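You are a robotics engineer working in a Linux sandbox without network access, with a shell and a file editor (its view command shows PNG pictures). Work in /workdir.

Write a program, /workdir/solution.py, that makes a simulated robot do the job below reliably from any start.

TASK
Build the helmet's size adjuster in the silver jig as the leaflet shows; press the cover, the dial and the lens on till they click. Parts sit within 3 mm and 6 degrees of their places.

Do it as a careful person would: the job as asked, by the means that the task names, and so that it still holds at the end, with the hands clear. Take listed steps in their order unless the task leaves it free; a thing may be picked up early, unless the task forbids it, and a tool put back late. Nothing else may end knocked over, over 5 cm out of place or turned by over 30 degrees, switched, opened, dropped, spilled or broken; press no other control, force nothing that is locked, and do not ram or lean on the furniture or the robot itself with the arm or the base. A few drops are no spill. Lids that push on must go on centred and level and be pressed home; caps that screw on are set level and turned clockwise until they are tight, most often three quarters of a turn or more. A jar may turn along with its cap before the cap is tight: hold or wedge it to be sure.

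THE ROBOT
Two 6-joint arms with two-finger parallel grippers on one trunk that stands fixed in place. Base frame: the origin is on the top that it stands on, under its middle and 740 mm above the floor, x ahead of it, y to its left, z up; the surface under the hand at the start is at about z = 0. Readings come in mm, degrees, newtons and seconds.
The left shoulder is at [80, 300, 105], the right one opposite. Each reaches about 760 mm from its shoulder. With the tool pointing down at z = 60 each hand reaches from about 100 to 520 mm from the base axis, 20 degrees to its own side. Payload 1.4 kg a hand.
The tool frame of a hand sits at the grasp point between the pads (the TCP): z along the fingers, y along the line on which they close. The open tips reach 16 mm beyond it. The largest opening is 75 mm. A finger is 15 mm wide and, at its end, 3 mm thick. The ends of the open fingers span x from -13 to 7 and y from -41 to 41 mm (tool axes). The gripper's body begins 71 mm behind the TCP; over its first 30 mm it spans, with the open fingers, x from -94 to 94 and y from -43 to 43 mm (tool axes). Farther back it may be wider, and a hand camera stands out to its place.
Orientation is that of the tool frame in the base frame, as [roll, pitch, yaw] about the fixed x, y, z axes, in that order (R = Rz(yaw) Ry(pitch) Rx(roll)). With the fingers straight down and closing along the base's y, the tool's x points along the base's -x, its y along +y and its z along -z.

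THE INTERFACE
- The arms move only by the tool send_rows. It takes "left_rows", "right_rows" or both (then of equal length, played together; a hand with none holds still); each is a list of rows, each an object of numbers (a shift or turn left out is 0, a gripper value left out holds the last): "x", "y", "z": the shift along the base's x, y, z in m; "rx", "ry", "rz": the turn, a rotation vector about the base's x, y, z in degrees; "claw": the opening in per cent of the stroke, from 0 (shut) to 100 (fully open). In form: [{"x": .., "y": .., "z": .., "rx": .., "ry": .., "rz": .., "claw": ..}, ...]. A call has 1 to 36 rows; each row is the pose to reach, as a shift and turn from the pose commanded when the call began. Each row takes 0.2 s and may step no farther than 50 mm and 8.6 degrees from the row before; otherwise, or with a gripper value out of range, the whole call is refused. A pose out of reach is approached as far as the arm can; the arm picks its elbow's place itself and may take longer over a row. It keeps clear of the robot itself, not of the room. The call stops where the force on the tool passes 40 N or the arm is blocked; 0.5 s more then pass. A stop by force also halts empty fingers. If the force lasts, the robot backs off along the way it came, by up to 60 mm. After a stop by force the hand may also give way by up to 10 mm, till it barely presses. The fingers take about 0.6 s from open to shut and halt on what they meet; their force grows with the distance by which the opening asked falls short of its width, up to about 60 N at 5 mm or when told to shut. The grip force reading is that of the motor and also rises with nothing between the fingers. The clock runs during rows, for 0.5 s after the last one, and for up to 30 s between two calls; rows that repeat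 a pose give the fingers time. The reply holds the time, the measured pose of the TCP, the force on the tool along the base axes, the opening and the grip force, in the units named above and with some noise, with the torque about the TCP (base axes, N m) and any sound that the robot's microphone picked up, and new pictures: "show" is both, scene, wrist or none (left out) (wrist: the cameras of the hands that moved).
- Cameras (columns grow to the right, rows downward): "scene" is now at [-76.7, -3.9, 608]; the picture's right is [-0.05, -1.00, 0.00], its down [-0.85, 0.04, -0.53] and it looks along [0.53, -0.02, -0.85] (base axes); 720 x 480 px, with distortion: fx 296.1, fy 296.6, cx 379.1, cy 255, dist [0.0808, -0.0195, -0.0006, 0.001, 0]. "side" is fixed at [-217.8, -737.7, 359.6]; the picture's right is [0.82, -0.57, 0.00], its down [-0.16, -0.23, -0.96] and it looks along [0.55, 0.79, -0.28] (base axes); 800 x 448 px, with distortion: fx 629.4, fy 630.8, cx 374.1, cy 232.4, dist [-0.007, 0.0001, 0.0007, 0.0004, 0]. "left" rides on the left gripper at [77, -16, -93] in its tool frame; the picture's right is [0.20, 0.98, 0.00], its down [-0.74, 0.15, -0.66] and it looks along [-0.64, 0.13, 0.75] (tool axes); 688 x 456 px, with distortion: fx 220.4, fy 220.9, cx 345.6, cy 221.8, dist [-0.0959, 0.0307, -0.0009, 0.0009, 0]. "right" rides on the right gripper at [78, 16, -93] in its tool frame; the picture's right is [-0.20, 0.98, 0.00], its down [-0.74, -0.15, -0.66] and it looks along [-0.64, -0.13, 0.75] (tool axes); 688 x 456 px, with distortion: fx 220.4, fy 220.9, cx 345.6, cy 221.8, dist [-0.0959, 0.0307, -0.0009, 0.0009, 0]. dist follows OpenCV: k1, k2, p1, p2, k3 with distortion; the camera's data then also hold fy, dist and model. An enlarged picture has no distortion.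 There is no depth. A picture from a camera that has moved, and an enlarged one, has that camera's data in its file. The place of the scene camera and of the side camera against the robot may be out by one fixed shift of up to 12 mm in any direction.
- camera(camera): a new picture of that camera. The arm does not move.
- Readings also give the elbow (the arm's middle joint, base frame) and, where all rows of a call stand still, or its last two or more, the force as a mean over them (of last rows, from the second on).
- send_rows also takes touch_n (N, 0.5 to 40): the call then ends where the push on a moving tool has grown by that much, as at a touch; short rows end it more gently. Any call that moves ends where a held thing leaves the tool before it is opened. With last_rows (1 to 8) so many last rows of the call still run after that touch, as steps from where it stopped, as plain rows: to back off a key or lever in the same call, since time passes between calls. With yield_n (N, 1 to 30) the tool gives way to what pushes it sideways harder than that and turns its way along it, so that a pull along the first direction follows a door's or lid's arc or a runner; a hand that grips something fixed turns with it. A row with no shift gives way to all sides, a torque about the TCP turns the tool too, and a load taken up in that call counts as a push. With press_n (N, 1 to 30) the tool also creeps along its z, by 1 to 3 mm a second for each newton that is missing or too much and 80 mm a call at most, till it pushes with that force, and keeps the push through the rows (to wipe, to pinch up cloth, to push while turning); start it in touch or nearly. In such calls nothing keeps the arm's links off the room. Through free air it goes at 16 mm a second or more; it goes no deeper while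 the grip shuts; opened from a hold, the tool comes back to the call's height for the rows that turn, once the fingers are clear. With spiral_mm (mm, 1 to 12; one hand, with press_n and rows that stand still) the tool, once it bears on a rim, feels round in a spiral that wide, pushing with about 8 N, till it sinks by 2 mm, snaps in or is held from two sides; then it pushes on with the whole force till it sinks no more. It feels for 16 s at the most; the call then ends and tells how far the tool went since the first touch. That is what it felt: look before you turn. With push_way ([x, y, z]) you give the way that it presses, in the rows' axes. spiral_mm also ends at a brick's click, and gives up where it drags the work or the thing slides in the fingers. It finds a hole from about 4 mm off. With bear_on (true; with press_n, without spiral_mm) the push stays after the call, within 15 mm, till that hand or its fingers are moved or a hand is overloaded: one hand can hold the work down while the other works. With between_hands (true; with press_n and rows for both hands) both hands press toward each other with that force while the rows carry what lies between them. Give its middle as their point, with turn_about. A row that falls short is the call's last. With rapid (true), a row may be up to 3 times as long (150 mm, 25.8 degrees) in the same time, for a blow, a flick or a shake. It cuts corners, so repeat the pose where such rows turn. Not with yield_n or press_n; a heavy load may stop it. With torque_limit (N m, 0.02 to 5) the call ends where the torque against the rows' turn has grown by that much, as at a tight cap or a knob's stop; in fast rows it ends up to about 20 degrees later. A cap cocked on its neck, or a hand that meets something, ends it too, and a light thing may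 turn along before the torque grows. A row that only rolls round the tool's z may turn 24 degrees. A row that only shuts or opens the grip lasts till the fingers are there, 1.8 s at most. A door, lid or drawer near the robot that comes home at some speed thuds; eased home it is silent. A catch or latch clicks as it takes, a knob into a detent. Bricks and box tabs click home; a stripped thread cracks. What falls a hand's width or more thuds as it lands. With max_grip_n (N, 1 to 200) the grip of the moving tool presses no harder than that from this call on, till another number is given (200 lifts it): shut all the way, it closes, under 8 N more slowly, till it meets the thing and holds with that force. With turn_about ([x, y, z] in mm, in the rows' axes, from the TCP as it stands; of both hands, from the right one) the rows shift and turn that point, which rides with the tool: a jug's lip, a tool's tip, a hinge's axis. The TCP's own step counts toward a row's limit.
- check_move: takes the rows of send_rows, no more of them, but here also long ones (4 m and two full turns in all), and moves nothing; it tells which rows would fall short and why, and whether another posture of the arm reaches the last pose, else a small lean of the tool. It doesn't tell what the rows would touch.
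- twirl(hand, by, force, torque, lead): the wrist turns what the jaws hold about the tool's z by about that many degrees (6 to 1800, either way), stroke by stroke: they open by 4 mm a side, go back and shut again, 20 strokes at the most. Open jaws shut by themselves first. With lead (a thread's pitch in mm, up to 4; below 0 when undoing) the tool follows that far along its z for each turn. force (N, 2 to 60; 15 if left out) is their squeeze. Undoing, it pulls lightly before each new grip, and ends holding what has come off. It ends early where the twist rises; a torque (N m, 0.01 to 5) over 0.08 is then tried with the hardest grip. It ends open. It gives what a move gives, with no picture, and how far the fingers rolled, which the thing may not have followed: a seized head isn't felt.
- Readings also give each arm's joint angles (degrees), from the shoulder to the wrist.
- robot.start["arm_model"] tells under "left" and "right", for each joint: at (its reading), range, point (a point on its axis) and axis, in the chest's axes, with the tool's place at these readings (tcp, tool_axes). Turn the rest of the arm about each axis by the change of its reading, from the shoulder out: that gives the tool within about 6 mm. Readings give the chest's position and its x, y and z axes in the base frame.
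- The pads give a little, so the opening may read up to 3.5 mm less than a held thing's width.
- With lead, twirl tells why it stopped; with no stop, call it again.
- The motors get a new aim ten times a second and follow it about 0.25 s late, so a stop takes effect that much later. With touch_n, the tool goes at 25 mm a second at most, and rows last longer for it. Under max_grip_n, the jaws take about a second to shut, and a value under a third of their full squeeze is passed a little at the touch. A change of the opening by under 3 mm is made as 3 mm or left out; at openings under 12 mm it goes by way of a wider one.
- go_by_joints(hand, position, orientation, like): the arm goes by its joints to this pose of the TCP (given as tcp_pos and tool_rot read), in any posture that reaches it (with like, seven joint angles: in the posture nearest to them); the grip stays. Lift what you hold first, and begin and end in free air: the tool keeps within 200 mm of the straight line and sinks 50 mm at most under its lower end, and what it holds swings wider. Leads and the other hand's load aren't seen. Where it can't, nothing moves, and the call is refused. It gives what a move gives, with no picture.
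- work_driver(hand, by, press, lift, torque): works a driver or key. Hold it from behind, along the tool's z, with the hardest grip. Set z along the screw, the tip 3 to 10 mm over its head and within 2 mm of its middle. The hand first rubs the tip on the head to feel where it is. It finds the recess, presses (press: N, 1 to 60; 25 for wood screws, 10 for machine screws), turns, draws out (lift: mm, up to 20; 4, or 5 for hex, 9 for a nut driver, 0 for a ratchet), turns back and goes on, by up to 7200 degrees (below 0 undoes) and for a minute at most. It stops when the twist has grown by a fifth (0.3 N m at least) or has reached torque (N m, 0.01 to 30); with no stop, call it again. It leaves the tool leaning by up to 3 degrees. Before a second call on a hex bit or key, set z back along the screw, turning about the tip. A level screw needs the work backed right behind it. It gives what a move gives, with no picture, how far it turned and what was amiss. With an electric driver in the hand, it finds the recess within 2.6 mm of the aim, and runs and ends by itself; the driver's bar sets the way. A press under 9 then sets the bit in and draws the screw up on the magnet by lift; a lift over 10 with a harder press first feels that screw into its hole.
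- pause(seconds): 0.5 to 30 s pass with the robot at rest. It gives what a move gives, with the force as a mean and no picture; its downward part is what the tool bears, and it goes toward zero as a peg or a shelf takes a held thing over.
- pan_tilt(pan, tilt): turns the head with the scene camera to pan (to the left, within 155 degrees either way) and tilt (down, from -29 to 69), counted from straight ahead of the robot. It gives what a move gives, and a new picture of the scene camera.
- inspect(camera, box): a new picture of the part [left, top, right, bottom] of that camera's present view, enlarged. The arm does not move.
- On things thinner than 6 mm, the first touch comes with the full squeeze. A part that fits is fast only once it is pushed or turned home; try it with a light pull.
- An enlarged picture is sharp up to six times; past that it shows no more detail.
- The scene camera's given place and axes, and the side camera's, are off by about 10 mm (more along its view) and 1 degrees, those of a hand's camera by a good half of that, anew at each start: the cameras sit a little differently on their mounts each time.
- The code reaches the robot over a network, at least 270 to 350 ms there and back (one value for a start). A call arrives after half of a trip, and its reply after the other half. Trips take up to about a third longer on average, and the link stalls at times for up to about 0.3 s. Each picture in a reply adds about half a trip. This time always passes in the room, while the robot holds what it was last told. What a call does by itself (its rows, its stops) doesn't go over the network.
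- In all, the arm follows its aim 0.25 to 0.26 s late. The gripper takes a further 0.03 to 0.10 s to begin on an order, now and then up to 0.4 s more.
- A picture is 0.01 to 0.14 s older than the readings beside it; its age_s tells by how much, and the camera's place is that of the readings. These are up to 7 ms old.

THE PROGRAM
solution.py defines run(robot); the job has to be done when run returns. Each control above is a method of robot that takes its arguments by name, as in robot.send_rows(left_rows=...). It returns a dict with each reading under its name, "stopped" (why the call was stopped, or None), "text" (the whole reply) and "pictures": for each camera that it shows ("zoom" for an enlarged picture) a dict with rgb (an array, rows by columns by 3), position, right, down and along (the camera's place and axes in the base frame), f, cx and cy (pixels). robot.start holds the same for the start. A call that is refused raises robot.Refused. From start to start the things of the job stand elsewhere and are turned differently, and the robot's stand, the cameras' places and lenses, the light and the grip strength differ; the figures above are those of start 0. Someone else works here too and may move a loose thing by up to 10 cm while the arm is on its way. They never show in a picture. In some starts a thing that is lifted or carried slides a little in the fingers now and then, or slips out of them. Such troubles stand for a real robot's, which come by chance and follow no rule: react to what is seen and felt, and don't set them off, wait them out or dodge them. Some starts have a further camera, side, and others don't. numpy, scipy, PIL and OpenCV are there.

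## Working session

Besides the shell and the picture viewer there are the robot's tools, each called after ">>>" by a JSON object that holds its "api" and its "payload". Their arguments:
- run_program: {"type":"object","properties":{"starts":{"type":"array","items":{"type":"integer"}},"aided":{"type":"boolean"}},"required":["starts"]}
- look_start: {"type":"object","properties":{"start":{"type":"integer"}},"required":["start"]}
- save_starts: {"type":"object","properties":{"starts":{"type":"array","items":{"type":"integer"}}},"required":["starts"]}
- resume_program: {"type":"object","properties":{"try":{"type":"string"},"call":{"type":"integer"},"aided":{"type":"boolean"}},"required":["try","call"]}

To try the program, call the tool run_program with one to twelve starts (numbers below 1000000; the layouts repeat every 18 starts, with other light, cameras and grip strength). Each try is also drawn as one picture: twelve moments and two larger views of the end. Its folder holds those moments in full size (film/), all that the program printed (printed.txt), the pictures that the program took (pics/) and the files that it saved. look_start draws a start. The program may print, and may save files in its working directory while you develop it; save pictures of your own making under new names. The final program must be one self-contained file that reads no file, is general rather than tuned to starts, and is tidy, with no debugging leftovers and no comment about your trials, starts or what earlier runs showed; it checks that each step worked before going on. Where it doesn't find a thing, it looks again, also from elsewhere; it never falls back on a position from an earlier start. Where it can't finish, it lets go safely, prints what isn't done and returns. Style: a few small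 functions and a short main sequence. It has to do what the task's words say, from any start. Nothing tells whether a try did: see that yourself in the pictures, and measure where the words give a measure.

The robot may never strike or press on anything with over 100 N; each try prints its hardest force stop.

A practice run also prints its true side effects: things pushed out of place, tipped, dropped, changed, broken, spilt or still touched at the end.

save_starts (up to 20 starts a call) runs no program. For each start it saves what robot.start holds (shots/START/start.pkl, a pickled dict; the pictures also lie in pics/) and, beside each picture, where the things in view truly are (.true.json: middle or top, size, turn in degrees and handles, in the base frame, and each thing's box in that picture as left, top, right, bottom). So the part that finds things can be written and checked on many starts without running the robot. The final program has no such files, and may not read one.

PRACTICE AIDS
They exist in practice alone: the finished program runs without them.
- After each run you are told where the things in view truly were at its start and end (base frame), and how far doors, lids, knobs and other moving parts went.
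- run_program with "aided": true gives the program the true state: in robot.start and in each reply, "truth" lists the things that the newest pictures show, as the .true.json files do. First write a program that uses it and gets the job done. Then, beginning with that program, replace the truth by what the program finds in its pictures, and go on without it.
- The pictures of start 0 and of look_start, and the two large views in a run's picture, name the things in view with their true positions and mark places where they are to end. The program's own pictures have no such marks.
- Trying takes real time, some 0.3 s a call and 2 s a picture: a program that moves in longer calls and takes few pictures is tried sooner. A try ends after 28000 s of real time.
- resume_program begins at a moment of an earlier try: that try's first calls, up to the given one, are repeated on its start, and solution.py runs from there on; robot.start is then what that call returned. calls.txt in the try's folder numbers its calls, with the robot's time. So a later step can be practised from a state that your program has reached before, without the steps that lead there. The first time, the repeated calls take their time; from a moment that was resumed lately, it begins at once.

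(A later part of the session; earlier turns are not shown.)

```bash
cd /workdir && cat src/g_job.py
```

```text
# ---------------------------------------------------------------- keeping track of the bench

PARKED = (120, 280, 180)  # swing outward, radius and height of the wrist
ASIDE = PARKED, (0, 380, 175)
SWEEP = [(x, y, 0) for x in (50, 220, 400) for y in (-480, -290, -100, 100, 290, 480) if (x, abs(y)) != (50, 290)]
CONFIRMED = 0.47  # a thing counts as seen where this share of its edges shows


@dataclass
class Held:
    arm: Arm
    part: Part
    hold: np.ndarray    # the part's pose in the tool frame
    share: float = 1.0  # the share of its edges that showed there

    def pose(self):
        return self.arm.pose() @ self.hold

    def tool_for(self, T, height=0.0):
        return raised(T @ inv(self.hold), height)


class Bench:
    """The robot, and what it knows of the things before it."""

    def __init__(self, robot):
        self.arms = [Arm(robot, side) for side in ("left", "right")]
        self.scene, self.scene_error = Camera(robot, "scene"), np.eye(4)
        self.stand, self.leaflet, self.jig, *self.trays = fixtures()
        self.parts = parts()
        self.things = [self.stand, self.leaflet, self.jig, *self.trays, *self.parts]
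        self.planner = Planner(self.arms, self.things)
        self.held = None
        robot.pan_tilt(pan=0, tilt=60)

    def loose(self):
        return [part for part in self.parts if not part.fitted]

    def screens(self, but=None):
        """The parts on and over the jig, as what may hide something there."""
        placed = [(part, self.held.pose() if self.held and self.held.part is part else part.pose)
                  for part in self.parts if part is not but and part.pose is not None]
        return [(part.detail, T, -0.2 if but and part.fitted else 0.7) for part, T in placed
                if self.jig.distance(T[:3, 3]) < 90]

    def go(self, arm, goal, opening=None):
        load = (self.held.part, self.held.hold) if self.held and self.held.arm is arm else ()
        arm.follow(self.planner.route(arm, goal, *load), opening)
        log_arm(arm, "go room %.0f" % self.planner.route_room, gap(goal, arm.pose()))  #DEV

    def park(self, arm, place=PARKED):
        goal = arm.tool([place[0] * arm.sign, *place[1:], 0, 0, 0])
        if norm(gap(arm.pose(), goal)) > 40:
            self.go(arm, goal)

    def overview(self):
        """A picture of the whole bench, tied to the base frame by the arms' base plates."""
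        view = self.scene.panorama()
        T, share = locate(self.stand.shape, view, np.eye(4), 50, (12, 12, 15, 0.7, 0.7, 1), 2)
        log("  stand %.2f" % share, gap(np.eye(4), T))  #DEV
        if share > 0.65:
            self.scene_error = T
        view.T = inv(self.scene_error) @ view.T
        return view

    def search(self, view):
        """Look in a view for all that hasn't been seen clearly; the plain grey parts come last."""
        search = Search(view, [(self.stand.shape, np.eye(4), -20)] + [(arm.bulk(), np.eye(4), 0) for arm in self.arms])
        loose, supports = sorted(self.loose(), key=lambda part: part.colour is None), []
        for thing in [thing for thing in self.things if thing not in loose] + loose:
            if thing.clarity < 1:
                clarity, T = search.find(thing, supports if thing in loose else [])
                if T is not None and clarity > thing.clarity:
                    thing.clarity, thing.pose = clarity, T
            if thing.clarity > 0:
                search.claim(thing)
                if thing is self.leaflet:
                    search.masks.append((thing.shape, thing.pose, 0))
                elif thing not in loose or thing.edge and thing.colour:
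                    supports.append(thing)
        log_search(self, view)  #DEV

    def survey(self, wanted):
        """Find the loose things anew, with the arms in one place after the other till the wanted ones are clear."""
        for thing in self.leaflet, *self.loose():
            thing.clarity = 0.0
        for place in ASIDE:
            for arm in self.arms:
                self.park(arm, place)
            self.search(self.overview())
            if all(thing.clarity >= 1 for thing in wanted):
                break
        if self.jig.pose is None:
            raise Trouble("the jig isn't to be seen")
        self.jig.pose = upright((*self.jig.pose[:2, 3], 0), yaw_of(self.jig.pose) % 180 - 180)
        bands = [part for part in self.loose() if part.rests is PROPPED and part.clarity >= 1]
        poses = sorted((band.pose for band in bands), key=lambda T: norm(gap(T, self.jig.pose)[:2]))
        for band, T in zip(bands, poses):
            band.pose = T

    def search_below(self, arm, place):
        """A search in the hand camera's view of a place, and the things that are known to lie there."""
        view = arm.look(around(place, 130))
        masks = [(self.stand.shape, np.eye(4), -20), (self.leaflet.shape, self.leaflet.pose, 0), *view.screens]
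        search, known = Search(view, [mask for mask in masks if mask[1] is not None]), []
        for thing in self.jig, *self.trays, *self.parts:
            if thing.clarity >= 1 and norm(thing.pose[:3, 3] - place) < 330:
                T, share = locate(thing.shape, view, thing.pose, 18, (8, 8, 3, 1.5, 1.5, 3))
                known.append(replace(thing, pose=T if share > 0.4 else thing.pose))
                search.claim(known[-1])
        return search, known

    def scout(self, part):
        """Look for a part with the hands' cameras: first where it seemed to be, then all over the bench."""
        guess = (self.jig.pose if part.pose is None else part.pose)[:3, 3] * (1, 1, 0)
        part.clarity = 0.0
        for place in sorted([guess, *np.array(SWEEP, float)], key=lambda place: norm(place - guess)):
            arm = min(self.arms, key=lambda arm: norm(arm.shoulder - place))
            self.employ(arm)
            for lookout in itertools.islice(self.planner.lookouts(arm, place), 1):
                self.go(arm, lookout, 75)
                search, known = self.search_below(arm, place)
                clarity, T = search.find(part, known)
                log_scout(search.view, part, known, clarity, T)  #DEV
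                if clarity > 0.6:
                    part.pose = T
                if (clarity > 0.6 or place is guess and part.pose is not None) and sight_part(arm, part, least=0.55):
                    part.clarity = max(1, clarity)
                    return
        raise Trouble(f"the {part.name} isn't to be seen")

    def sight_jig(self, arm, rough=False):
        """Correct the arm by where its camera shows the jig."""
        jig = self.jig
        view = arm.look(jig.extent(jig.pose, 15 if rough else 0), self.screens())
        seen, share = (jig.pose, 0) if rough else locate(jig.shape, view, jig.pose, 8, (3, 3, 1.5, 0.7, 0.7, 1), 1)
        if share < 0.6:
            wider = locate(jig.shape, view, jig.pose, 35, (10, 10, 5, 2, 2, 4), 10)
            seen, share = max((seen, share), wider, key=SECOND)
        log_fit("jig", view, jig.shape, jig.pose, seen, share)  #DEV
        if share < CONFIRMED:
            raise Trouble("the jig doesn't look as it should")
        arm.correct(seen, jig.pose)

    def looks_at_jig(self, arm):
        """Take the empty hand to one place after the other from which its camera sees the jig."""
        for lookout in itertools.islice(self.planner.lookouts(arm, self.jig.pose[:3, 3]), 3):
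            self.go(arm, lookout, 75)
            yield

    def employ(self, arm):
        """Get the other arm out of the way, and let this one take its bearings if it has none."""
        self.park(next(other for other in self.arms if other is not arm))
        if arm.oriented:
            return
        for _ in self.looks_at_jig(arm):
            with contextlib.suppress(Trouble):
                arm.calibrate()
                self.sight_jig(arm, rough=True)
                arm.oriented = True
                log("  error", arm.side, arm.error)  #DEV
                return
        raise Trouble(f"the {arm.side} arm can't take its bearings")


# ---------------------------------------------------------------- picking up and setting down

def gripping(arm, part):
    return -5 < arm.opening() - part.grip[2] < 3


def sight_part(arm, part, rough=True, least=CONFIRMED):
    """Measure with the hand's camera where a part lies. Returns whether enough of its edges showed."""
    view = arm.look(part.extent(part.pose, 22 if rough else 5))
    if rough:
        roll, pitch = np.minimum(12, 400 / np.abs(part.shape.points).max(axis=0)[1::-1])
        leans = [rot("x", a) for a in (0, roll, -roll)] + [rot("y", a) for a in (pitch, -pitch)]
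        if part.rests is PROPPED or tilt_of(part.pose) > 70:
            leans += [R @ rot("z" if part.rests is PROPPED else "x", 180) for R in leans]
        seen, share = locate(part.detail, view, part.pose, 25, (10, 10, 7, 3, 3, 4), 12 if part.round else 6, leans)
    else:
        seen, share = locate(part.detail, view, part.pose, 4, (2, 2, 1, 1.5, 1.5, 2))
    log_fit(part.name + (" rough" if rough else " fine"), view, part.detail, part.pose, seen, share)  #DEV
    if share < least:
        part.misses.append(part.pose[:3, 3])
    else:
        part.pose = seen
    return share >= least


def sight_held(held, view):
    """Measure how a part sits in the fingers; if it doesn't show as well as before, it may have slid."""
    shape, expected = held.part.detail, held.pose()
    seen, share = fit(shape, [view], expected, (0.7, 0.7, 0.5, 1, 1, 1), (3, 2, 1.5, 1, 1))
    if share < 0.9 * held.share:
        leans = [rot(held.hold[1, :3], angle) for angle in (0, 5, -5, 11, -11, 18, -18)]
        seen, share = max((seen, share), locate(shape, view, expected, 8, [2] * 6, 0, leans), key=SECOND)
    log_fit(held.part.name + " held", view, shape, expected, seen, share)  #DEV
    if share < CONFIRMED or not gripping(held.arm, held.part):
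        raise Trouble(f"the {held.part.name} isn't held as it should be")
    held.hold, held.share = inv(held.arm.pose()) @ seen, share


def approach(bench, part):
    """Bring an open hand just over a part. Returns the arm, and the grasp."""
    clear = part.shape.corners()[:, 2].max() - part.grip[1] + 3
    for _ in range(3):
        arm, grasp, _ = bench.planner.pick(part, bench.jig.pose)
        log_plan(bench, part, arm, grasp)  #DEV
        bench.employ(arm)
        thought = part.pose
        part.attempts.append((arm, thought @ grasp))
        bench.go(arm, backed(thought @ grasp, clear + 20), part.grip[2] + GAP)
        if not sight_part(arm, part):
            break
        twist = upright((0, 0, 0), -yaw_of(inv(thought) @ part.pose) * part.round)
        T = part.pose @ twist @ grasp
        if norm(gap(thought, part.pose @ twist)) < 12 and arm.slack(T, backed(T, clear)) > 1.5:
            arm.settle(backed(T, clear), 1.5, 2, 1.5)
            return arm, twist @ grasp
        part.attempts.pop()
    raise Trouble(f"the {part.name} isn't where it seemed to be")


def take(bench, part):
    """Pick a part up."""
    arm, grasp = approach(bench, part)
    if not sight_part(arm, part, rough=False):
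        raise Trouble(f"the {part.name} isn't where it was")
    arm.move(backed(part.pose @ grasp, 3), 0.3)
    arm.settle(part.pose @ grasp, 1.0, 0.8, 1.2, tries=5)
    held = Held(arm, part, inv(arm.pose()) @ part.pose)
    log_arm(arm, "grasp", gap(part.pose @ grasp, arm.pose()))  #DEV
    if norm(gap(part.pose @ grasp, arm.pose())[:3]) > 4:
        raise Trouble(f"the fingers don't get round the {part.name}")
    arm.grip(0)
    log_arm(arm, "shut")  #DEV
    if not gripping(arm, part):
        raise Trouble(f"the fingers missed the {part.name}")
    bench.held = held
    arm.move(raised(arm.pose(), 28))
    sight_held(held, arm.look(part.extent(held.pose(), 6)))
    part.attempts.pop()
    return held


def let_go(bench):
    arm, part = bench.held.arm, bench.held.part
    arm.ease()
    arm.grip(max(arm.opening() + 6, part.grip[2] + GAP))
    log_arm(arm, "open")  #DEV
    bench.held = None
    arm.move(backed(arm.pose(), 32))


def set_down(bench, held):
    """Put the held part in a free place on the bench."""
    arm, goal = held.arm, bench.planner.spot(held.arm, held.part, held.hold, bench.jig.pose)
    log("  spot", goal[:3, 3], round(yaw_of(goal)), round(tilt_of(goal)))  #DEV
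    bench.go(arm, held.tool_for(goal, 28))
    arm.settle(held.tool_for(goal, 7), 3, 2, 3)
    for _ in range(3):
        if arm.load() < 3:
            arm.press(3, rows=6)
            log_arm(arm, "touch", gap(goal, held.pose()))  #DEV
    held.part.pose = on_bench(held.pose())
    let_go(bench)


def free_hands(bench):
    """Put down what is held, and take the hands away from the work."""
    held = bench.held
    if held:
        held.part.pose = on_bench(held.pose())
        held.arm.ease()
        held.arm.move(raised(held.arm.pose(), 25))
        if held.arm.opening() > 3:
            set_down(bench, held)
        bench.held = None
    for arm in bench.arms:
        if arm.pose()[2, 3] < 70:
            arm.ease()
            arm.grip(arm.opening() + 8)
            arm.move(backed(arm.pose(), 32))


# ---------------------------------------------------------------- building

PROBES = [rot("z", a) @ (r, 0, 0) for r, angles in ((0, (0, 0)), (1.2, (0, 120, 240, 60, 180, 300)),
                                                     (2.2, (30, 150, 270, 90, 210, 330))) for a in angles]


def sight_seated(bench, part, view, reach):
    """Where a part in the jig shows if it sits at the height that is expected, and the share of its edges that show."""
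    view.screens += bench.screens(but=part)
    doubt = 0.7, 0.7, 0.1, 0.1, 0.1, 3 if part.round else 1
    seen, share = locate(part.detail, view, part.pose, reach, doubt, 12 * part.round)
    log_fit(part.name + " seated", view, part.detail, part.pose, seen, share)  #DEV
    return upright((*seen[:2, 3], part.pose[2, 3]), yaw_of(seen)), share


def align(bench, held, goal, height):
    """Bring the held part to this height over its seat, looking at the jig, at the part and at what it goes onto,
    till the looks tell nothing new. Returns the seat."""
    arm, part = held.arm, held.part
    base = next((other for other in bench.parts if other.name == part.onto), None)
    for _ in range(3):
        arm.settle(held.tool_for(goal, height), 1.2, 1.5, 1.0, tries=4)
        before = held.pose()
        bench.sight_jig(arm)
        view = arm.look(np.r_[part.extent(held.pose(), 6), part.extent(raised(goal, -8), 6)])
        sight_held(held, view)
        if arm.slack(held.tool_for(goal), held.tool_for(goal, height)) < 1 or lean_of(inv(held.hold)) > 24:
            raise Trouble(f"the {part.name} has turned in the fingers")
        if base:
            T, share = sight_seated(bench, base, view, 1)
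            if share > CONFIRMED and norm(gap(bench.jig.pose, T)[:2]) < 2:
                base.pose = T
            goal = moved(goal, gap(goal, base.pose)[:3] * (1, 1, 0))
        if norm(gap(before, held.pose())) < 2:
            break
    return goal


def lower(held, goal):
    """Lower the held part till it bears on something; twist a round one that catches. Returns whether it went in."""
    arm, part = held.arm, held.part

    def home():
        miss = gap(goal, held.pose())
        return miss[2] < (3.5 if part.push else 2.5) and norm(miss[:2]) < 4.5

    arm.settle(held.tool_for(goal, part.entry + 3), 0.5, 1.2, 0.4, tries=5)
    log_arm(arm, "ready", gap(goal, held.pose()))  #DEV
    for height in np.linspace(part.entry + 3, 0, math.ceil(part.entry / 6 + 1.5))[1:]:
        if arm.load() < 4:
            arm.move(held.tool_for(goal, height), 0.15)
            log_arm(arm, "down %.0f" % height, gap(goal, held.pose()))  #DEV
    arm.press(6)
    log_arm(arm, "press", gap(goal, held.pose()))  #DEV
    if part.round and not home():
        arm.wring(held.pose()[:3, 3], 6)
        log_arm(arm, "wring", gap(goal, held.pose()))  #DEV
    return home()


def insert(bench, held, goal):
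    """Put the held part into its seat and let go of it. If it catches, lift it and try a little to the side."""
    arm, part = held.arm, held.part
    top = max(apply(thing.pose, thing.shape.corners())[:, 2].max() for thing in bench.things
              if thing is bench.jig or thing in bench.parts and thing.fitted)
    hover = max(part.entry + 16, top - goal[2, 3] + 10)
    bench.go(arm, held.tool_for(goal, hover))
    goal = align(bench, held, goal, hover)
    for offset in PROBES:
        log("  probe", offset)  #DEV
        goal = align(bench, held, goal, part.entry + 4)
        if lower(held, moved(goal, offset)):
            part.pose = goal
            return let_go(bench)
        arm.ease()
        arm.move(raised(arm.pose(), 5))
    raise Trouble(f"the {part.name} won't go in")


def sits_right(bench, arm, part):
    """Look whether a part sits in its seat; one that sits too high or askew seems to lie to the side."""
    goal = part.pose
    part.pose = raised(goal, 1.2 * bool(part.push and not arm.clicked))
    bench.sight_jig(arm)
    T, share = sight_seated(bench, part, arm.look(part.extent(part.pose, 10)), 5 if part.round else 18)
    miss = gap(part.pose, T)
    right = share > CONFIRMED and norm(miss[:2]) < 2.4 and (part.round or abs(miss[5]) < 4)
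    part.pose = upright(goal[:3, 3] + 0.7 * miss[:3], yaw_of(T)) if right else goal
    return right


def press_home(arm, part):
    """Press on the middle of a part with the fingertips till it clicks."""
    opening, level = part.push
    turns = [downward(yaw, tilt) for yaw in range(0, 360, 15) for tilt in (0, 8, 16)]
    T = min((pose(R, apply(part.pose, (0, 0, level)) - R @ FINGERTIP) for R in turns),
            key=lambda T: strain(arm, T, raised(T, 25)) + lean_of(T) + 0.1 * norm(gap(T, arm.pose())[3:]))
    arm.follow(arm.between(arm.pose(), raised(T, 22), 0.5), opening)
    arm.settle(raised(T, 5), 0.8, 1.5, 3)
    for force, rows in (5, 6), (14, 6), (24, 8), (30, 14):
        if not arm.clicked:
            arm.press(force, rows)
            log_arm(arm, "push %d" % force, gap(T, arm.pose()))  #DEV
    for _ in range(5):
        if not arm.clicked and arm.load() < 35 and not arm.reply["stopped"]:
            arm.send([np.r_[0, 0, -2.0 * k, 0, 0, 0] for k in (1, 2, 2)])
            log_arm(arm, "more", gap(T, arm.pose()))  #DEV
    arm.ease()
    log_arm(arm, "eased", gap(T, arm.pose()))  #DEV
    arm.move(raised(arm.pose(), 25))


def finish(bench, arm, part):
    """See that a part sits in its seat, and press it till it clicks if it has to; if in doubt, look from elsewhere."""
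    for _ in itertools.chain([None], bench.looks_at_jig(arm)):
        with contextlib.suppress(Trouble):
            if sits_right(bench, arm, part):
                if part.push and not arm.clicked:
                    press_home(arm, part)
                if arm.clicked or not part.push:
                    break
        log("  DOUBT", part.name)  #DEV
    else:
        if not (part.push and arm.clicked):
            raise Trouble(f"the {part.name} doesn't sit right")
    part.fitted, part.clarity = True, math.inf


def advance(bench, part):
    """Carry a part, or one that is in its way, to its next place."""
    planner, jig = bench.planner, bench.jig.pose
    if part.clarity < 1.2 or part.missed_at(part.pose) or tilt_of(part.pose) > 70:
        bench.scout(part)
    blocker = (planner.in_the_way(part, part.pose, 0) or planner.in_the_way(part, raised(jig @ part.seat, -5), 5)
               or planner.pick(part, jig)[2])
    held = take(bench, blocker or part)
    cost, goal, blocker = planner.seating(held.arm, held.part, held.hold, jig)
    log("  seating %.0f" % cost, blocker and blocker.name)  #DEV
    if held.part is not part or cost == math.inf or blocker:
        return set_down(bench, held)
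    held.arm.clicked = False
    insert(bench, held, goal)
    finish(bench, held.arm, part)


def fit_part(bench, part):
    troubled = False
    for _ in range(12):
        try:
            if troubled:
                free_hands(bench)
                bench.survey([part])
                troubled = False
            snapshot(bench, part)  #DEV
            advance(bench, part)
        except Trouble as trouble:
            print(f"Trying again, as {trouble}.")
            log("TROUBLE", trouble)  #DEV
            troubled = True
        if part.fitted:
            return
    raise Trouble(f"the {part.name} could not be fitted")


def withdraw(bench):
    """Leave the hands empty and clear of the work."""
    for _ in range(3):
        with contextlib.suppress(Trouble):
            free_hands(bench)
            for arm in bench.arms:
                bench.park(arm)
            return
    print("The hands could not be taken clear.")


def run(robot):
    robot = Counted(robot)  #DEV
    if RESUME: return resume(robot)  #DEV
    bench = Bench(robot)
    try:
        bench.survey(bench.things)
        for part in bench.parts:
            log("==", part.name, "t=%.0f" % max(a.reply["clock"] for a in bench.arms))  #DEV
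            fit_part(bench, part)
        print("The size adjuster is built.")
    except Trouble as trouble:
        print(f"Stopped, as {trouble}. Not fitted:", ", ".join(part.name for part in bench.loose()))
    withdraw(bench)
    log("end t=%.0f" % max(a.reply["clock"] for a in bench.arms))  #DEV
```

```bash
cd /workdir && cat src/a_geom.py src/c_shapes.py src/e_find.py
```

```text
import contextlib
import functools
import itertools
import math
import operator
from dataclasses import dataclass, field, replace

import cv2
import numpy as np
from scipy.spatial import ConvexHull
from scipy.spatial.transform import Rotation

FIRST, SECOND = operator.itemgetter(0), operator.itemgetter(1)


# ---------------------------------------------------------------- poses (4 x 4, mm and degrees)

def rot(axis, degrees):
    axis = np.eye(3)["xyz".index(axis)] if isinstance(axis, str) else np.asarray(axis, float)
    return cv2.Rodrigues(axis * math.radians(degrees))[0]


def rotvec(R):
    return Rotation.from_matrix(R).as_rotvec(degrees=True)


def pose(R=None, p=(0, 0, 0)):
    T = np.eye(4)
    if R is not None:
        T[:3, :3] = R
    T[:3, 3] = p
    return T


def inv(T):
    return pose(T[:3, :3].T, -T[:3, :3].T @ T[:3, 3])


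def apply(T, points):
    return np.asarray(points, float) @ T[:3, :3].T + T[:3, 3]


def moved(T, step):
    """T shifted by step[:3] and turned about its own origin by step[3:], both along the outer axes."""
    step = np.r_[step, 0, 0, 0][:6]
    return pose(rot(step[3:], 1) @ T[:3, :3], T[:3, 3] + step[:3])


def gap(A, B):
    """The step that moves A to B."""
    return np.r_[B[:3, 3] - A[:3, 3], rotvec(B[:3, :3] @ A[:3, :3].T)]


def norm(v):
    return float(np.linalg.norm(v))


def unit(v):
    return v / np.maximum(np.linalg.norm(v, axis=-1, keepdims=True), 1e-9)


def yaw_of(T):
    return math.degrees(math.atan2(T[1, 0], T[0, 0]))


def tilt_of(T):
    return math.degrees(math.acos(np.clip(T[2, 2], -1, 1)))


def upright(p, yaw=0.0):
    return pose(rot("z", yaw), p)


def on_bench(T):
    return upright((*T[:2, 3], 0), yaw_of(T))


def raised(T, height):
    return moved(T, (0, 0, height))


def backed(T, distance):
    """A tool pose drawn back along its fingers."""
    return moved(T, -distance * T[:3, 2])


def spaced(limit, step):
    """Values from -limit to limit, at most step apart."""
    return np.linspace(-limit, limit, 2 * math.ceil(limit / step) + 1)


def around(points, margin):
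    """The points, each moved by margin both ways along each axis."""
    return (np.reshape(points, (-1, 1, 3)) + margin * np.r_[np.eye(3), -np.eye(3)]).reshape(-1, 3)


# ---------------------------------------------------------------- the things (mm; x along the length, z up)

def jig_shape(pad=(90.0, 127.0), pad_side=14.0, pad_tops=(14.55, 17.15), pin=115.0, pin_top=24.85):
    s = Shape()
    shoulder, face = rect(-145, 145, -39.8, 39.8, 10.8), rect(-145, 145, -39.8, 39.8, 11.95, inset=1)
    s.stack(rect(-145, 145, -39.8, 39.8, 0), shoulder, face, edges=False)
    s.loop(shoulder)
    s.loop(face)
    for end, top in zip((-1, 1), pad_tops):
        s.stack(*(rect(end * pad[0], end * pad[1], -pad_side, pad_side, z) for z in (12, top)))
        s.pin(2.5, top, pin_top, end * pin)
        for side in (-1, 1):
            s.circle(3.84, 12.1, end * 135, side * 30)
            for x0, x1, y0 in (29, 38.5, 16.5), (38.5, 45, 13):
                block = end * x0, end * x1, side * y0, side * 23
                s.stack(rect(*block, 12), rect(*block, 16.4), rect(*block, 18, inset=1.5))
    return s


def rail_tray_shape():
    s = Shape(2.0)
    s.stack(*(rect(-85, 85, -57.5, 57.5, z) for z in (0, 4)))
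    for x in -49, 29:
        s.stack(*(rect(x - 4, x + 4, -51, 51, z) for z in (4, 12)))
    for x, y in itertools.product((-77, 77), (-50, 50)):
        s.circle(3.8, 4.5, x, y)
    return s


def peg_tray_shape():
    s = Shape(2.0)
    s.stack(*(rect(-89.5, 89.5, -24, 24, z) for z in (0, 6)))
    for x, r in (-60, 5), (0, 9), (60, 8):
        s.drum(r, 6, 14, x)
        s.circle(r, 6.1, x)
    for x, y in itertools.product((-83, 83), (-18, 18)):
        s.circle(3.8, 6.5, x, y)
    return s


def leaflet_shape(half=209.5, run=0.56, foot=4.6, frame=7.65):
    """The leaning leaflet; its origin is the middle of its front foot."""
    s = Shape(3.0)
    s.solid(rect(-half, half, -2, 191, 0) + rect(-half, half, 263 * run, 191, 265))
    for inset in 0, frame:
        s.line(*[(k * (half - inset), z * run - 2.5, foot + z) for k, z in ((-1, 120), (-1, inset), (1, inset), (1, 120))])
    return s


def stand_shape():
    """The robot's own stand: the mast, and the feet and plates of the arms."""
    s = Shape()
    s.drum(54, 0, 48, limb=False)
    s.drum(45, 48, 110, limb=False)
    s.solid(rect(-35, 20, -22, 22, 110) + rect(-150, -70, -25, 25, 400))
    for k in (-1, 1):
        s.stack(rect(25, 95, k * 200, k * 400, 0), rect(25, 95, k * 200, k * 400, 2), edges=False)
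        s.drum(42, 2, 60, 60, k * 300, limb=False)
        s.drum(62, 60, 140, 60, k * 300, limb=False)
        for a, b in ((25, 208), (25, 270)), ((95, 210), (95, 270)), ((33, 200), (87, 200)):
            s.line((a[0], k * a[1], 2.05), (b[0], k * b[1], 2.05))
        for x, y in itertools.product((40, 80), (210, 250)):
            s.circle(3, 2.05, x, k * y)
    return s


def housing_shape(end=38.0, side=16.1, inner=12.67, floor=2.5, wall=10.77, chamfer=1.0, post=26.0):
    s = Shape()
    s.stack(rect(-end, end, -side, side, 0), rect(-end, end, -side, side, floor), edges=False)
    s.loop(rect(-end, end, -side, side, 0.1))
    s.pin(2.5, floor, post)
    section = [(side, floor), (side, wall - chamfer), (side - chamfer, wall),
               (inner + chamfer, wall), (inner, wall - chamfer), (inner, floor)]
    for k in (-1, 1):
        s.line((k * end, -inner, floor), (k * end, inner, floor))
        ends = [[(x, k * y, z) for y, z in section] for x in (-end, end)]
        s.solid(ends[0] + ends[1])
        for corners in ends + list(zip(*ends))[1:5]:
            s.line(*corners)
    return s


def band_shape(end=75.5, side=11.9, thick=2.5, hole=(-64.7, 3.6), slot=(18.4, 68.6, 8.6),
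               block=(-22.9, -3.8, 6.05, 14.1)):
    s = Shape()
    x0, x1, y = slot
    for piece in (-end, x0, -side, side), (x0, x1, -side, -y), (x0, x1, y, side), (x1, end, -side, side):
        s.stack(rect(*piece, 0), rect(*piece, thick), edges=False)
    for z in (0, thick):
        s.loop(rect(-end, end, -side, side, z))
        s.line((x0, y, z), (x0, -y, z), (x1, -y, z), (x1, y, z))
    s.circle(hole[1], thick, hole[0])
    foot, top = (rect(block[0], block[1], -block[2], block[2], z) for z in (thick, block[3]))
    s.solid(foot + top)
    s.loop(top)
    for column in zip(foot, top):
        s.line(*column)
    return s


def cover_shape(end=37.9, side=19.38, under=7.45, top=9.8, hole=6.6, tab=(25.2, 19.0)):
    s = Shape()
    s.stack(rect(-end, end, -side, side, under), rect(-end, end, -side, side, top))
    s.circle(hole, top)
    for k in (-1, 1):
        s.stack(*(rect(-tab[0], tab[0], k * 16.6, k * tab[1], z) for z in (0, under)))
    return s


def pinion_shape(r=5.8, bore=2.92, top=23.3, chamfer=0.5, root=5.96, tip=7.24, gear=(1.4, 7.45)):
    s = Shape(0.5)
    s.drum(6.6, 0.5, 6.6, limb=False)
    s.drum(r, 9, top - chamfer - 0.1)
    s.bored_top(r, bore, top, chamfer)
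    s.teeth(14, root, tip, gear)
    s.limbs.append((0, 0, tip - 0.12, *gear))
    return s


def ring_shape(root=10.83, tip=12.4, bore=6.35, top=7.0, chamfer=0.5, foot=0.55):
    s = Shape(0.5)
    s.drum(11.4, 1.5, top - 1.5, limb=False)
    s.teeth(20, root, tip, (foot, top - chamfer))
    s.circle(bore + chamfer, top)
    s.circle(bore, top - chamfer)
    return s


def spacer_shape(r=9.5, bore=6.35, top=5.0, chamfer=0.5, foot=0.5):
    s = Shape(0.5)
    s.drum(r, foot, top - chamfer - 0.1)
    s.circle(r, foot)
    s.bored_top(r, bore, top, chamfer)
    return s


def dial_shape(r=17.22, recess=10.98, top=19.0, chamfer=0.6):
    s = Shape(0.7)
    s.drum(17.7, 0, 12, limb=False)
    s.drum(r, 13, top - chamfer - 0.1)
    s.bored_top(r, recess, top, chamfer)
    return s


def board_shape(r=10.39, cell=6.05, top=9.3, lamp=(2.54, 10.8), foot=0.1):
    s = Shape(0.5)
    s.drum(r, foot, top)
    s.drum(lamp[0], top, lamp[1], limb=False)
    for z in foot, cell, top:
        s.circle(r, z)
    s.circle(*lamp)
    return s


def lens_shape(r=14.5, wall=7.8, crown=(13.45, 10.25), foot=0.55):
    s = Shape(0.7)
    s.drum(r, foot, wall)
    s.drum(crown[0] - 3, wall, 11.0, limb=False)
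    for radius, z in (r, foot), (r, wall), crown:
        s.circle(radius, z)
    return s


def sketch(bore, *steps):
    """How a toothed round part looks from afar: smooth steps (radius, bottom, top) and a bore."""
    s = Shape(0.7)
    for r, bottom, top in steps:
        s.drum(r, bottom, top)
        s.circle(r + 0.05, bottom)
        s.circle(r + 0.05, top)
    for z in steps[0][1], steps[-1][2]:
        s.circle(bore, z)
    return s


def finger_shape(opening):
    """Both fingers in the tool frame, with those edges that the hand's camera sees against the background."""
    s = Shape()
    for k in (-1, 1):
        outer_tip, kink, heel, tip, back_tip, bend, back, root = (
            (x, k * (opening / 2 + y), z) for x, y, z in
            [(5.6, 2.83, 16.44), (5.57, 7.58, -10.69), (5.58, 25.24, -53.01), (5.79, -0.54, 15.4),
             (-5.21, -0.06, 15.98), (-16.19, -0.07, 4.79), (-49.9, 2.13, -32.32), (6.03, 3.15, -53.06)])
        s.line(heel, kink, outer_tip, tip, back_tip, bend, back)
        waist = [(x, k * (opening / 2 + y), -10) for x in (5.5, -31) for y in (0.9, 7.5)]
        s.solid(waist + [outer_tip, tip, back_tip, bend, np.add(back_tip, (0, k * 2.8, 0))])
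        s.solid(waist + [heel, root, back] + [(-60, k * (opening / 2 + y), -55) for y in (3, 25)])
    return s


# ---------------------------------------------------------------- finding things in a picture of the bench

LEANING = LEVEL + tuple(rot(rot("z", a)[0], 22) for a in range(0, 360, 45))
PROPPED = (tuple(rot("y", pitch) for pitch in (0, 6, -6, 12, -12, 17, -17))
           + tuple(rot("y", pitch) @ rot("x", roll) for pitch in (0, 8, -8) for roll in (22, -22, 48, -48)))
TOPPLED = LEVEL + tuple(rot("z", a) @ rot("y", 92) for a in range(0, 360, 15))


@dataclass(eq=False)
class Thing:
    name: str
    shape: Shape
    colour: tuple = None  # least and greatest hue, saturation and brightness, against the bench top
    edge: float = 0.0     # it shows a straight edge at least this long (0: it is round)
    rests: tuple = LEVEL  # the ways in which it may lie
    pose: np.ndarray = None
    clarity: float = 0.0  # how well it showed there; from 1 on there is little doubt
    misses: list = field(default_factory=list)  # places where a closer look didn't find it

    def distance(self, points):
        return self.shape.distance(apply(inv(self.pose), points))

    def missed_at(self, T):
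        return sum(norm(T[:2, 3] - place[:2]) < 15 for place in self.misses)

    def extent(self, T, margin):
        return around(apply(T, self.shape.corners()), margin)


class Search:
    """Finds things in a view, one after the other; the edges of those found no longer count for the rest."""

    def __init__(self, view, masks):
        self.view, self.masks = view, masks
        self.claimed = np.zeros(view.rgb.shape[:2], np.uint8)
        grid = np.mgrid[:view.size[0]:12, :view.size[1]:12].reshape(2, -1).T
        bench = grid[self.in_range(view.on_level(grid, 0))]
        white = np.median(view.rgb[bench[:, 1], bench[:, 0]], axis=0)
        self.hsv = cv2.cvtColor(cv2.GaussianBlur(np.float32(view.rgb / white), (0, 0), 1), cv2.COLOR_RGB2HSV)
        self.scale = view.f / np.median(view.project(view.on_level(bench, 0))[1][:, 2])
        grey = np.uint8(np.clip(view.rgb.mean(axis=2) / white.mean() * 160, 0, 255))
        self.segments = cv2.createLineSegmentDetector(cv2.LSD_REFINE_STD, 0.8, 0.6, 0.8).detect(grey)[0]

    def in_sight(self, points):
        eye = self.view.T[:3, 3]
        return ~np.any([shape.hides(apply(inv(T), points + (0, 0, 6)), apply(inv(T), eye), grow)
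                        for shape, T, grow in self.masks], axis=0)

    def in_range(self, points):
        return (points[:, 0] > -30) & (points[:, 0] < 670) & (np.abs(points[:, 1]) < 600) & self.in_sight(points)

    def at(self, image, pixels):
        u, v = np.clip(pixels, 0, self.view.size - 1).astype(int).T
        return image[v, u]

    def claim(self, thing):
        points = apply(thing.pose, self.view.visible(thing.shape, thing.pose)[0])
        for pixel in self.view.project(points)[0].astype(int):
            cv2.circle(self.claimed, pixel, 3, 1, -1)
        for _, _, corners in thing.shape.solids:
            hull = cv2.convexHull(np.int32(self.view.project(apply(thing.pose, corners))[0]))
            cv2.polylines(self.claimed, [hull], True, 1, 5)
        rows, columns = np.nonzero(self.claimed)
        self.view.maps[:, rows // 2 + MAP_BORDER, columns // 2 + MAP_BORDER] = 0

    def likeness(self, thing):
        """For each pixel, the share of its surroundings that has the thing's colour, or else has edges."""
        if thing.colour is None:
            image = cv2.resize(self.view.maps.max(axis=0)[MAP_BORDER:-MAP_BORDER, MAP_BORDER:-MAP_BORDER],
                               self.view.size)
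        else:
            hue, low, high = self.hsv[..., 0], *np.reshape(thing.colour, (3, 2)).T
            image = ((hue - low[0]) % 360 <= high[0] - low[0]) & cv2.inRange(self.hsv[..., 1:], low[1:], high[1:]) > 0
        return cv2.GaussianBlur(np.float32(image), (0, 0), 6 * self.scale)

    def spot_guesses(self, thing, likeness):
        spots = likeness - cv2.blur(likeness, (int(60 * self.scale),) * 2)
        peaks = np.argwhere((spots == cv2.dilate(spots, np.ones((15, 15), np.uint8))) & (spots > 0.04))[:, ::-1]
        peaks = peaks[self.in_range(self.view.on_level(peaks, 5))]
        for pixel in peaks[np.argsort(-self.at(spots, peaks))[:8 if thing.colour else 50]]:
            for R in thing.rests:
                yield pixel, R

    def edge_guesses(self, thing):
        for ends in np.reshape(self.segments, (-1, 2, 2)):
            a, b = self.view.on_level(ends, 5)
            if norm(a - b) < thing.edge or not self.in_range((a + b)[None] / 2)[0]:
                continue
            if self.at(self.claimed, np.linspace(*ends, 10)).mean() > 0.7:
                continue
            nx, ny, nz = np.cross(*self.view.rays(ends))
            for R, sense in itertools.product(thing.rests, (-1, 1)):
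                swing = math.acos(np.clip(-nz * R[2, 0] / R[0, 0] / math.hypot(nx, ny), -1, 1))
                yield ends.mean(axis=0), rot("z", math.degrees(math.atan2(ny, nx) + sense * swing)) @ R

    def set_down(self, shape, T, supports):
        """T moved along the line of sight to the lowest place where the shape sinks into nothing."""
        sight, points = T[:3, 3] - self.view.T[:3, 3], apply(T, np.r_[shape.points[::3], shape.points[::3] + (0, 0, 2)])
        lifts = np.arange(0, 30, 0.5) - apply(T, shape.corners())[:, 2].min()
        near = [thing for thing in supports if thing.distance(points).min() < 30]
        for step in np.outer(lifts, sight / sight[2]):
            if all(thing.distance(points + step).min() > -1 for thing in near):
                break
        return moved(T, step)

    def find(self, thing, supports):
        """How clearly the picture shows a thing, and its most likely pose (or None)."""
        view, shape, likeness = self.view, thing.shape, self.likeness(thing)
        middle, corners = shape.points.mean(axis=0), shape.corners()

        def weighed(T, reach):
            T, evidence = view.slide(shape, T, reach)
            centre = apply(T, middle[None])
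            tint = min(1, self.at(likeness, view.project(centre)[0])[0] / 0.15) if thing.colour else 1
            facing = min(1, T[:3, 2] @ unit(view.T[:3, 3] - centre[0]) / 0.5) if thing.edge else 1
            odds = (1 if tilt_of(T) < 18 else 0.9) * 0.7 ** thing.missed_at(T)
            return evidence * tint * facing * odds * self.in_range(centre)[0], T

        rough = []
        for pixel, R in self.edge_guesses(thing) if thing.edge else self.spot_guesses(thing, likeness):
            T = pose(R, view.on_level(pixel, (R @ middle)[2] - (corners @ R[2]).min())[0] - R @ middle)
            rough.append(weighed(T, np.abs(corners).max() - thing.edge / 2 + 5 if thing.edge else 6 + 0.6 * corners.max()))
        fits, tried = [(0.35, None)], []
        for _, T in sorted(rough, key=FIRST, reverse=True):
            if len(tried) < 12 and all(norm(gap(T, other)) > 4 for other in tried):
                tried.append(T)
                tilt, rise = (5, 8) if thing.rests is PROPPED else (0.3, 0.5) if tilt_of(T) < 1 else (4, 2)
                for rise, spreads in (rise, (4, 3, 2)), (1, (2, 1.5, 1, 1)):
                    T = view.slide(shape, self.set_down(shape, T, supports), 4)[0]
                    T, share = fit(shape, [view], T, (4, 4, rise, tilt, tilt, 5), spreads)
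                if getattr(self, 'verbose', 0): print(thing.name, T[:3, 3], round(yaw_of(T)), round(tilt_of(T)), round(share, 2), round(weighed(T, 0)[0], 1), self.in_sight(apply(T, corners)).mean())  #DEV
                if share > 0.4:
                    shown = self.in_sight(apply(T, corners)).mean()
                    fits.append((weighed(T, 0)[0] * share * shown ** 2 / (1.15 * math.sqrt(corners.max())), T))
        self.fits = sorted(fits, key=lambda found: -found[0])  #DEV
        return max(fits, key=FIRST)


@dataclass(eq=False)
class Part(Thing):
    detail: Shape = None     # its shape for close looks
    seat: np.ndarray = None  # its place in the jig
    turns: tuple = (0,)      # the turns that leave it looking the same
    grip: tuple = None       # where the fingertips take it (x, z), and its width there
    entry: float = 0.0       # this high above its seat it begins to go in
    onto: str = None         # the part that centres it
    push: tuple = None       # for pressing it till it clicks: the fingers' opening, and the level that they bear on
    fitted: bool = False
    attempts: list = field(default_factory=list)  # arm and tool pose of each pick that hasn't succeeded

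    @property
    def round(self):
        return not self.edge


def fixtures():
    return [Thing("robot", stand_shape(), pose=np.eye(4), clarity=math.inf),
            Thing("leaflet", leaflet_shape(), edge=150),
            Thing("jig", jig_shape(), edge=100),
            Thing("rail tray", rail_tray_shape(), (200, 228, 0.11, 0.3, 0.3, 0.85), edge=60),
            Thing("peg tray", peg_tray_shape(), (200, 228, 0.11, 0.3, 0.2, 0.85), edge=60)]


def parts():
    """The parts, in the leaflet's order."""
    def part(name, detail, colour, seat, turns, grip, entry, rests=LEVEL, shape=None, **more):
        return Part(name, shape or detail, colour, rests=rests, detail=detail, seat=upright(seat[:3], seat[3]),
                    turns=turns, grip=grip, entry=entry, **more)

    any_way = tuple(range(0, 360, 15))
    return [
        part("housing", housing_shape(), (0, 360, 0, 0.15, 0, 0.56), (0, 0, 12, 0), (0, 180), (0, 3, 32.2), 6, edge=25),
        part("left band", band_shape(), None, (-50.4, 0, 14.7, 0), (0,), (-13.4, 6, 12.1), 10.2, PROPPED, edge=40),
        part("right band", band_shape(), None, (50.4, 0, 17.3, 180), (0,), (-13.4, 6, 12.1), 7.6, PROPPED, edge=40),
        part("pinion", pinion_shape(), None, (0, 0, 14.5, 0), any_way, (0, 11, 11.7), 23.5, TOPPLED,
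             sketch(3, (6.7, 0.8, 7.6), (5.7, 7.6, 23.2)), onto="housing"),
        part("cover", cover_shape(), (190, 210, 0.22, 1, 0.4, 2), (0, 0, 15.9, 0), (0, 180), (0, 3.5, 38.8), 14.5, edge=25,
             onto="pinion", push=(21, 9.8)),
        part("ratchet ring", ring_shape(), (14, 35, 0.35, 1, 0.4, 2), (0, 0, 25.85, 0), any_way, (0, 1.8, 24.4), 12, LEANING,
             sketch(6.6, (11.6, 0.5, 6.8)), onto="pinion"),
        part("spacer", spacer_shape(), (33, 52, 0.35, 1, 0.3, 1.5), (0, 0, 32.85, 0), any_way, (0, 1, 19), 5, LEANING, onto="pinion"),
        part("dial", dial_shape(), (262, 292, 0.14, 1, 0.3, 2), (0, 0, 26.9, 0), any_way, (0, 7, 36), 11, onto="ratchet ring", push=(0, 15)),
        part("lamp board", board_shape(), (115, 155, 0.13, 1, 0.3, 2), (0, 0, 41.8, 0), any_way, (0, 5, 20.8), 4.2, onto="dial"),
        part("lens", lens_shape(), (345, 372, 0.4, 1, 0.4, 2), (0, 0, 45.9, 0), any_way, (0, 2.5, 29), 6.7, onto="dial", push=(0, 12))]
```

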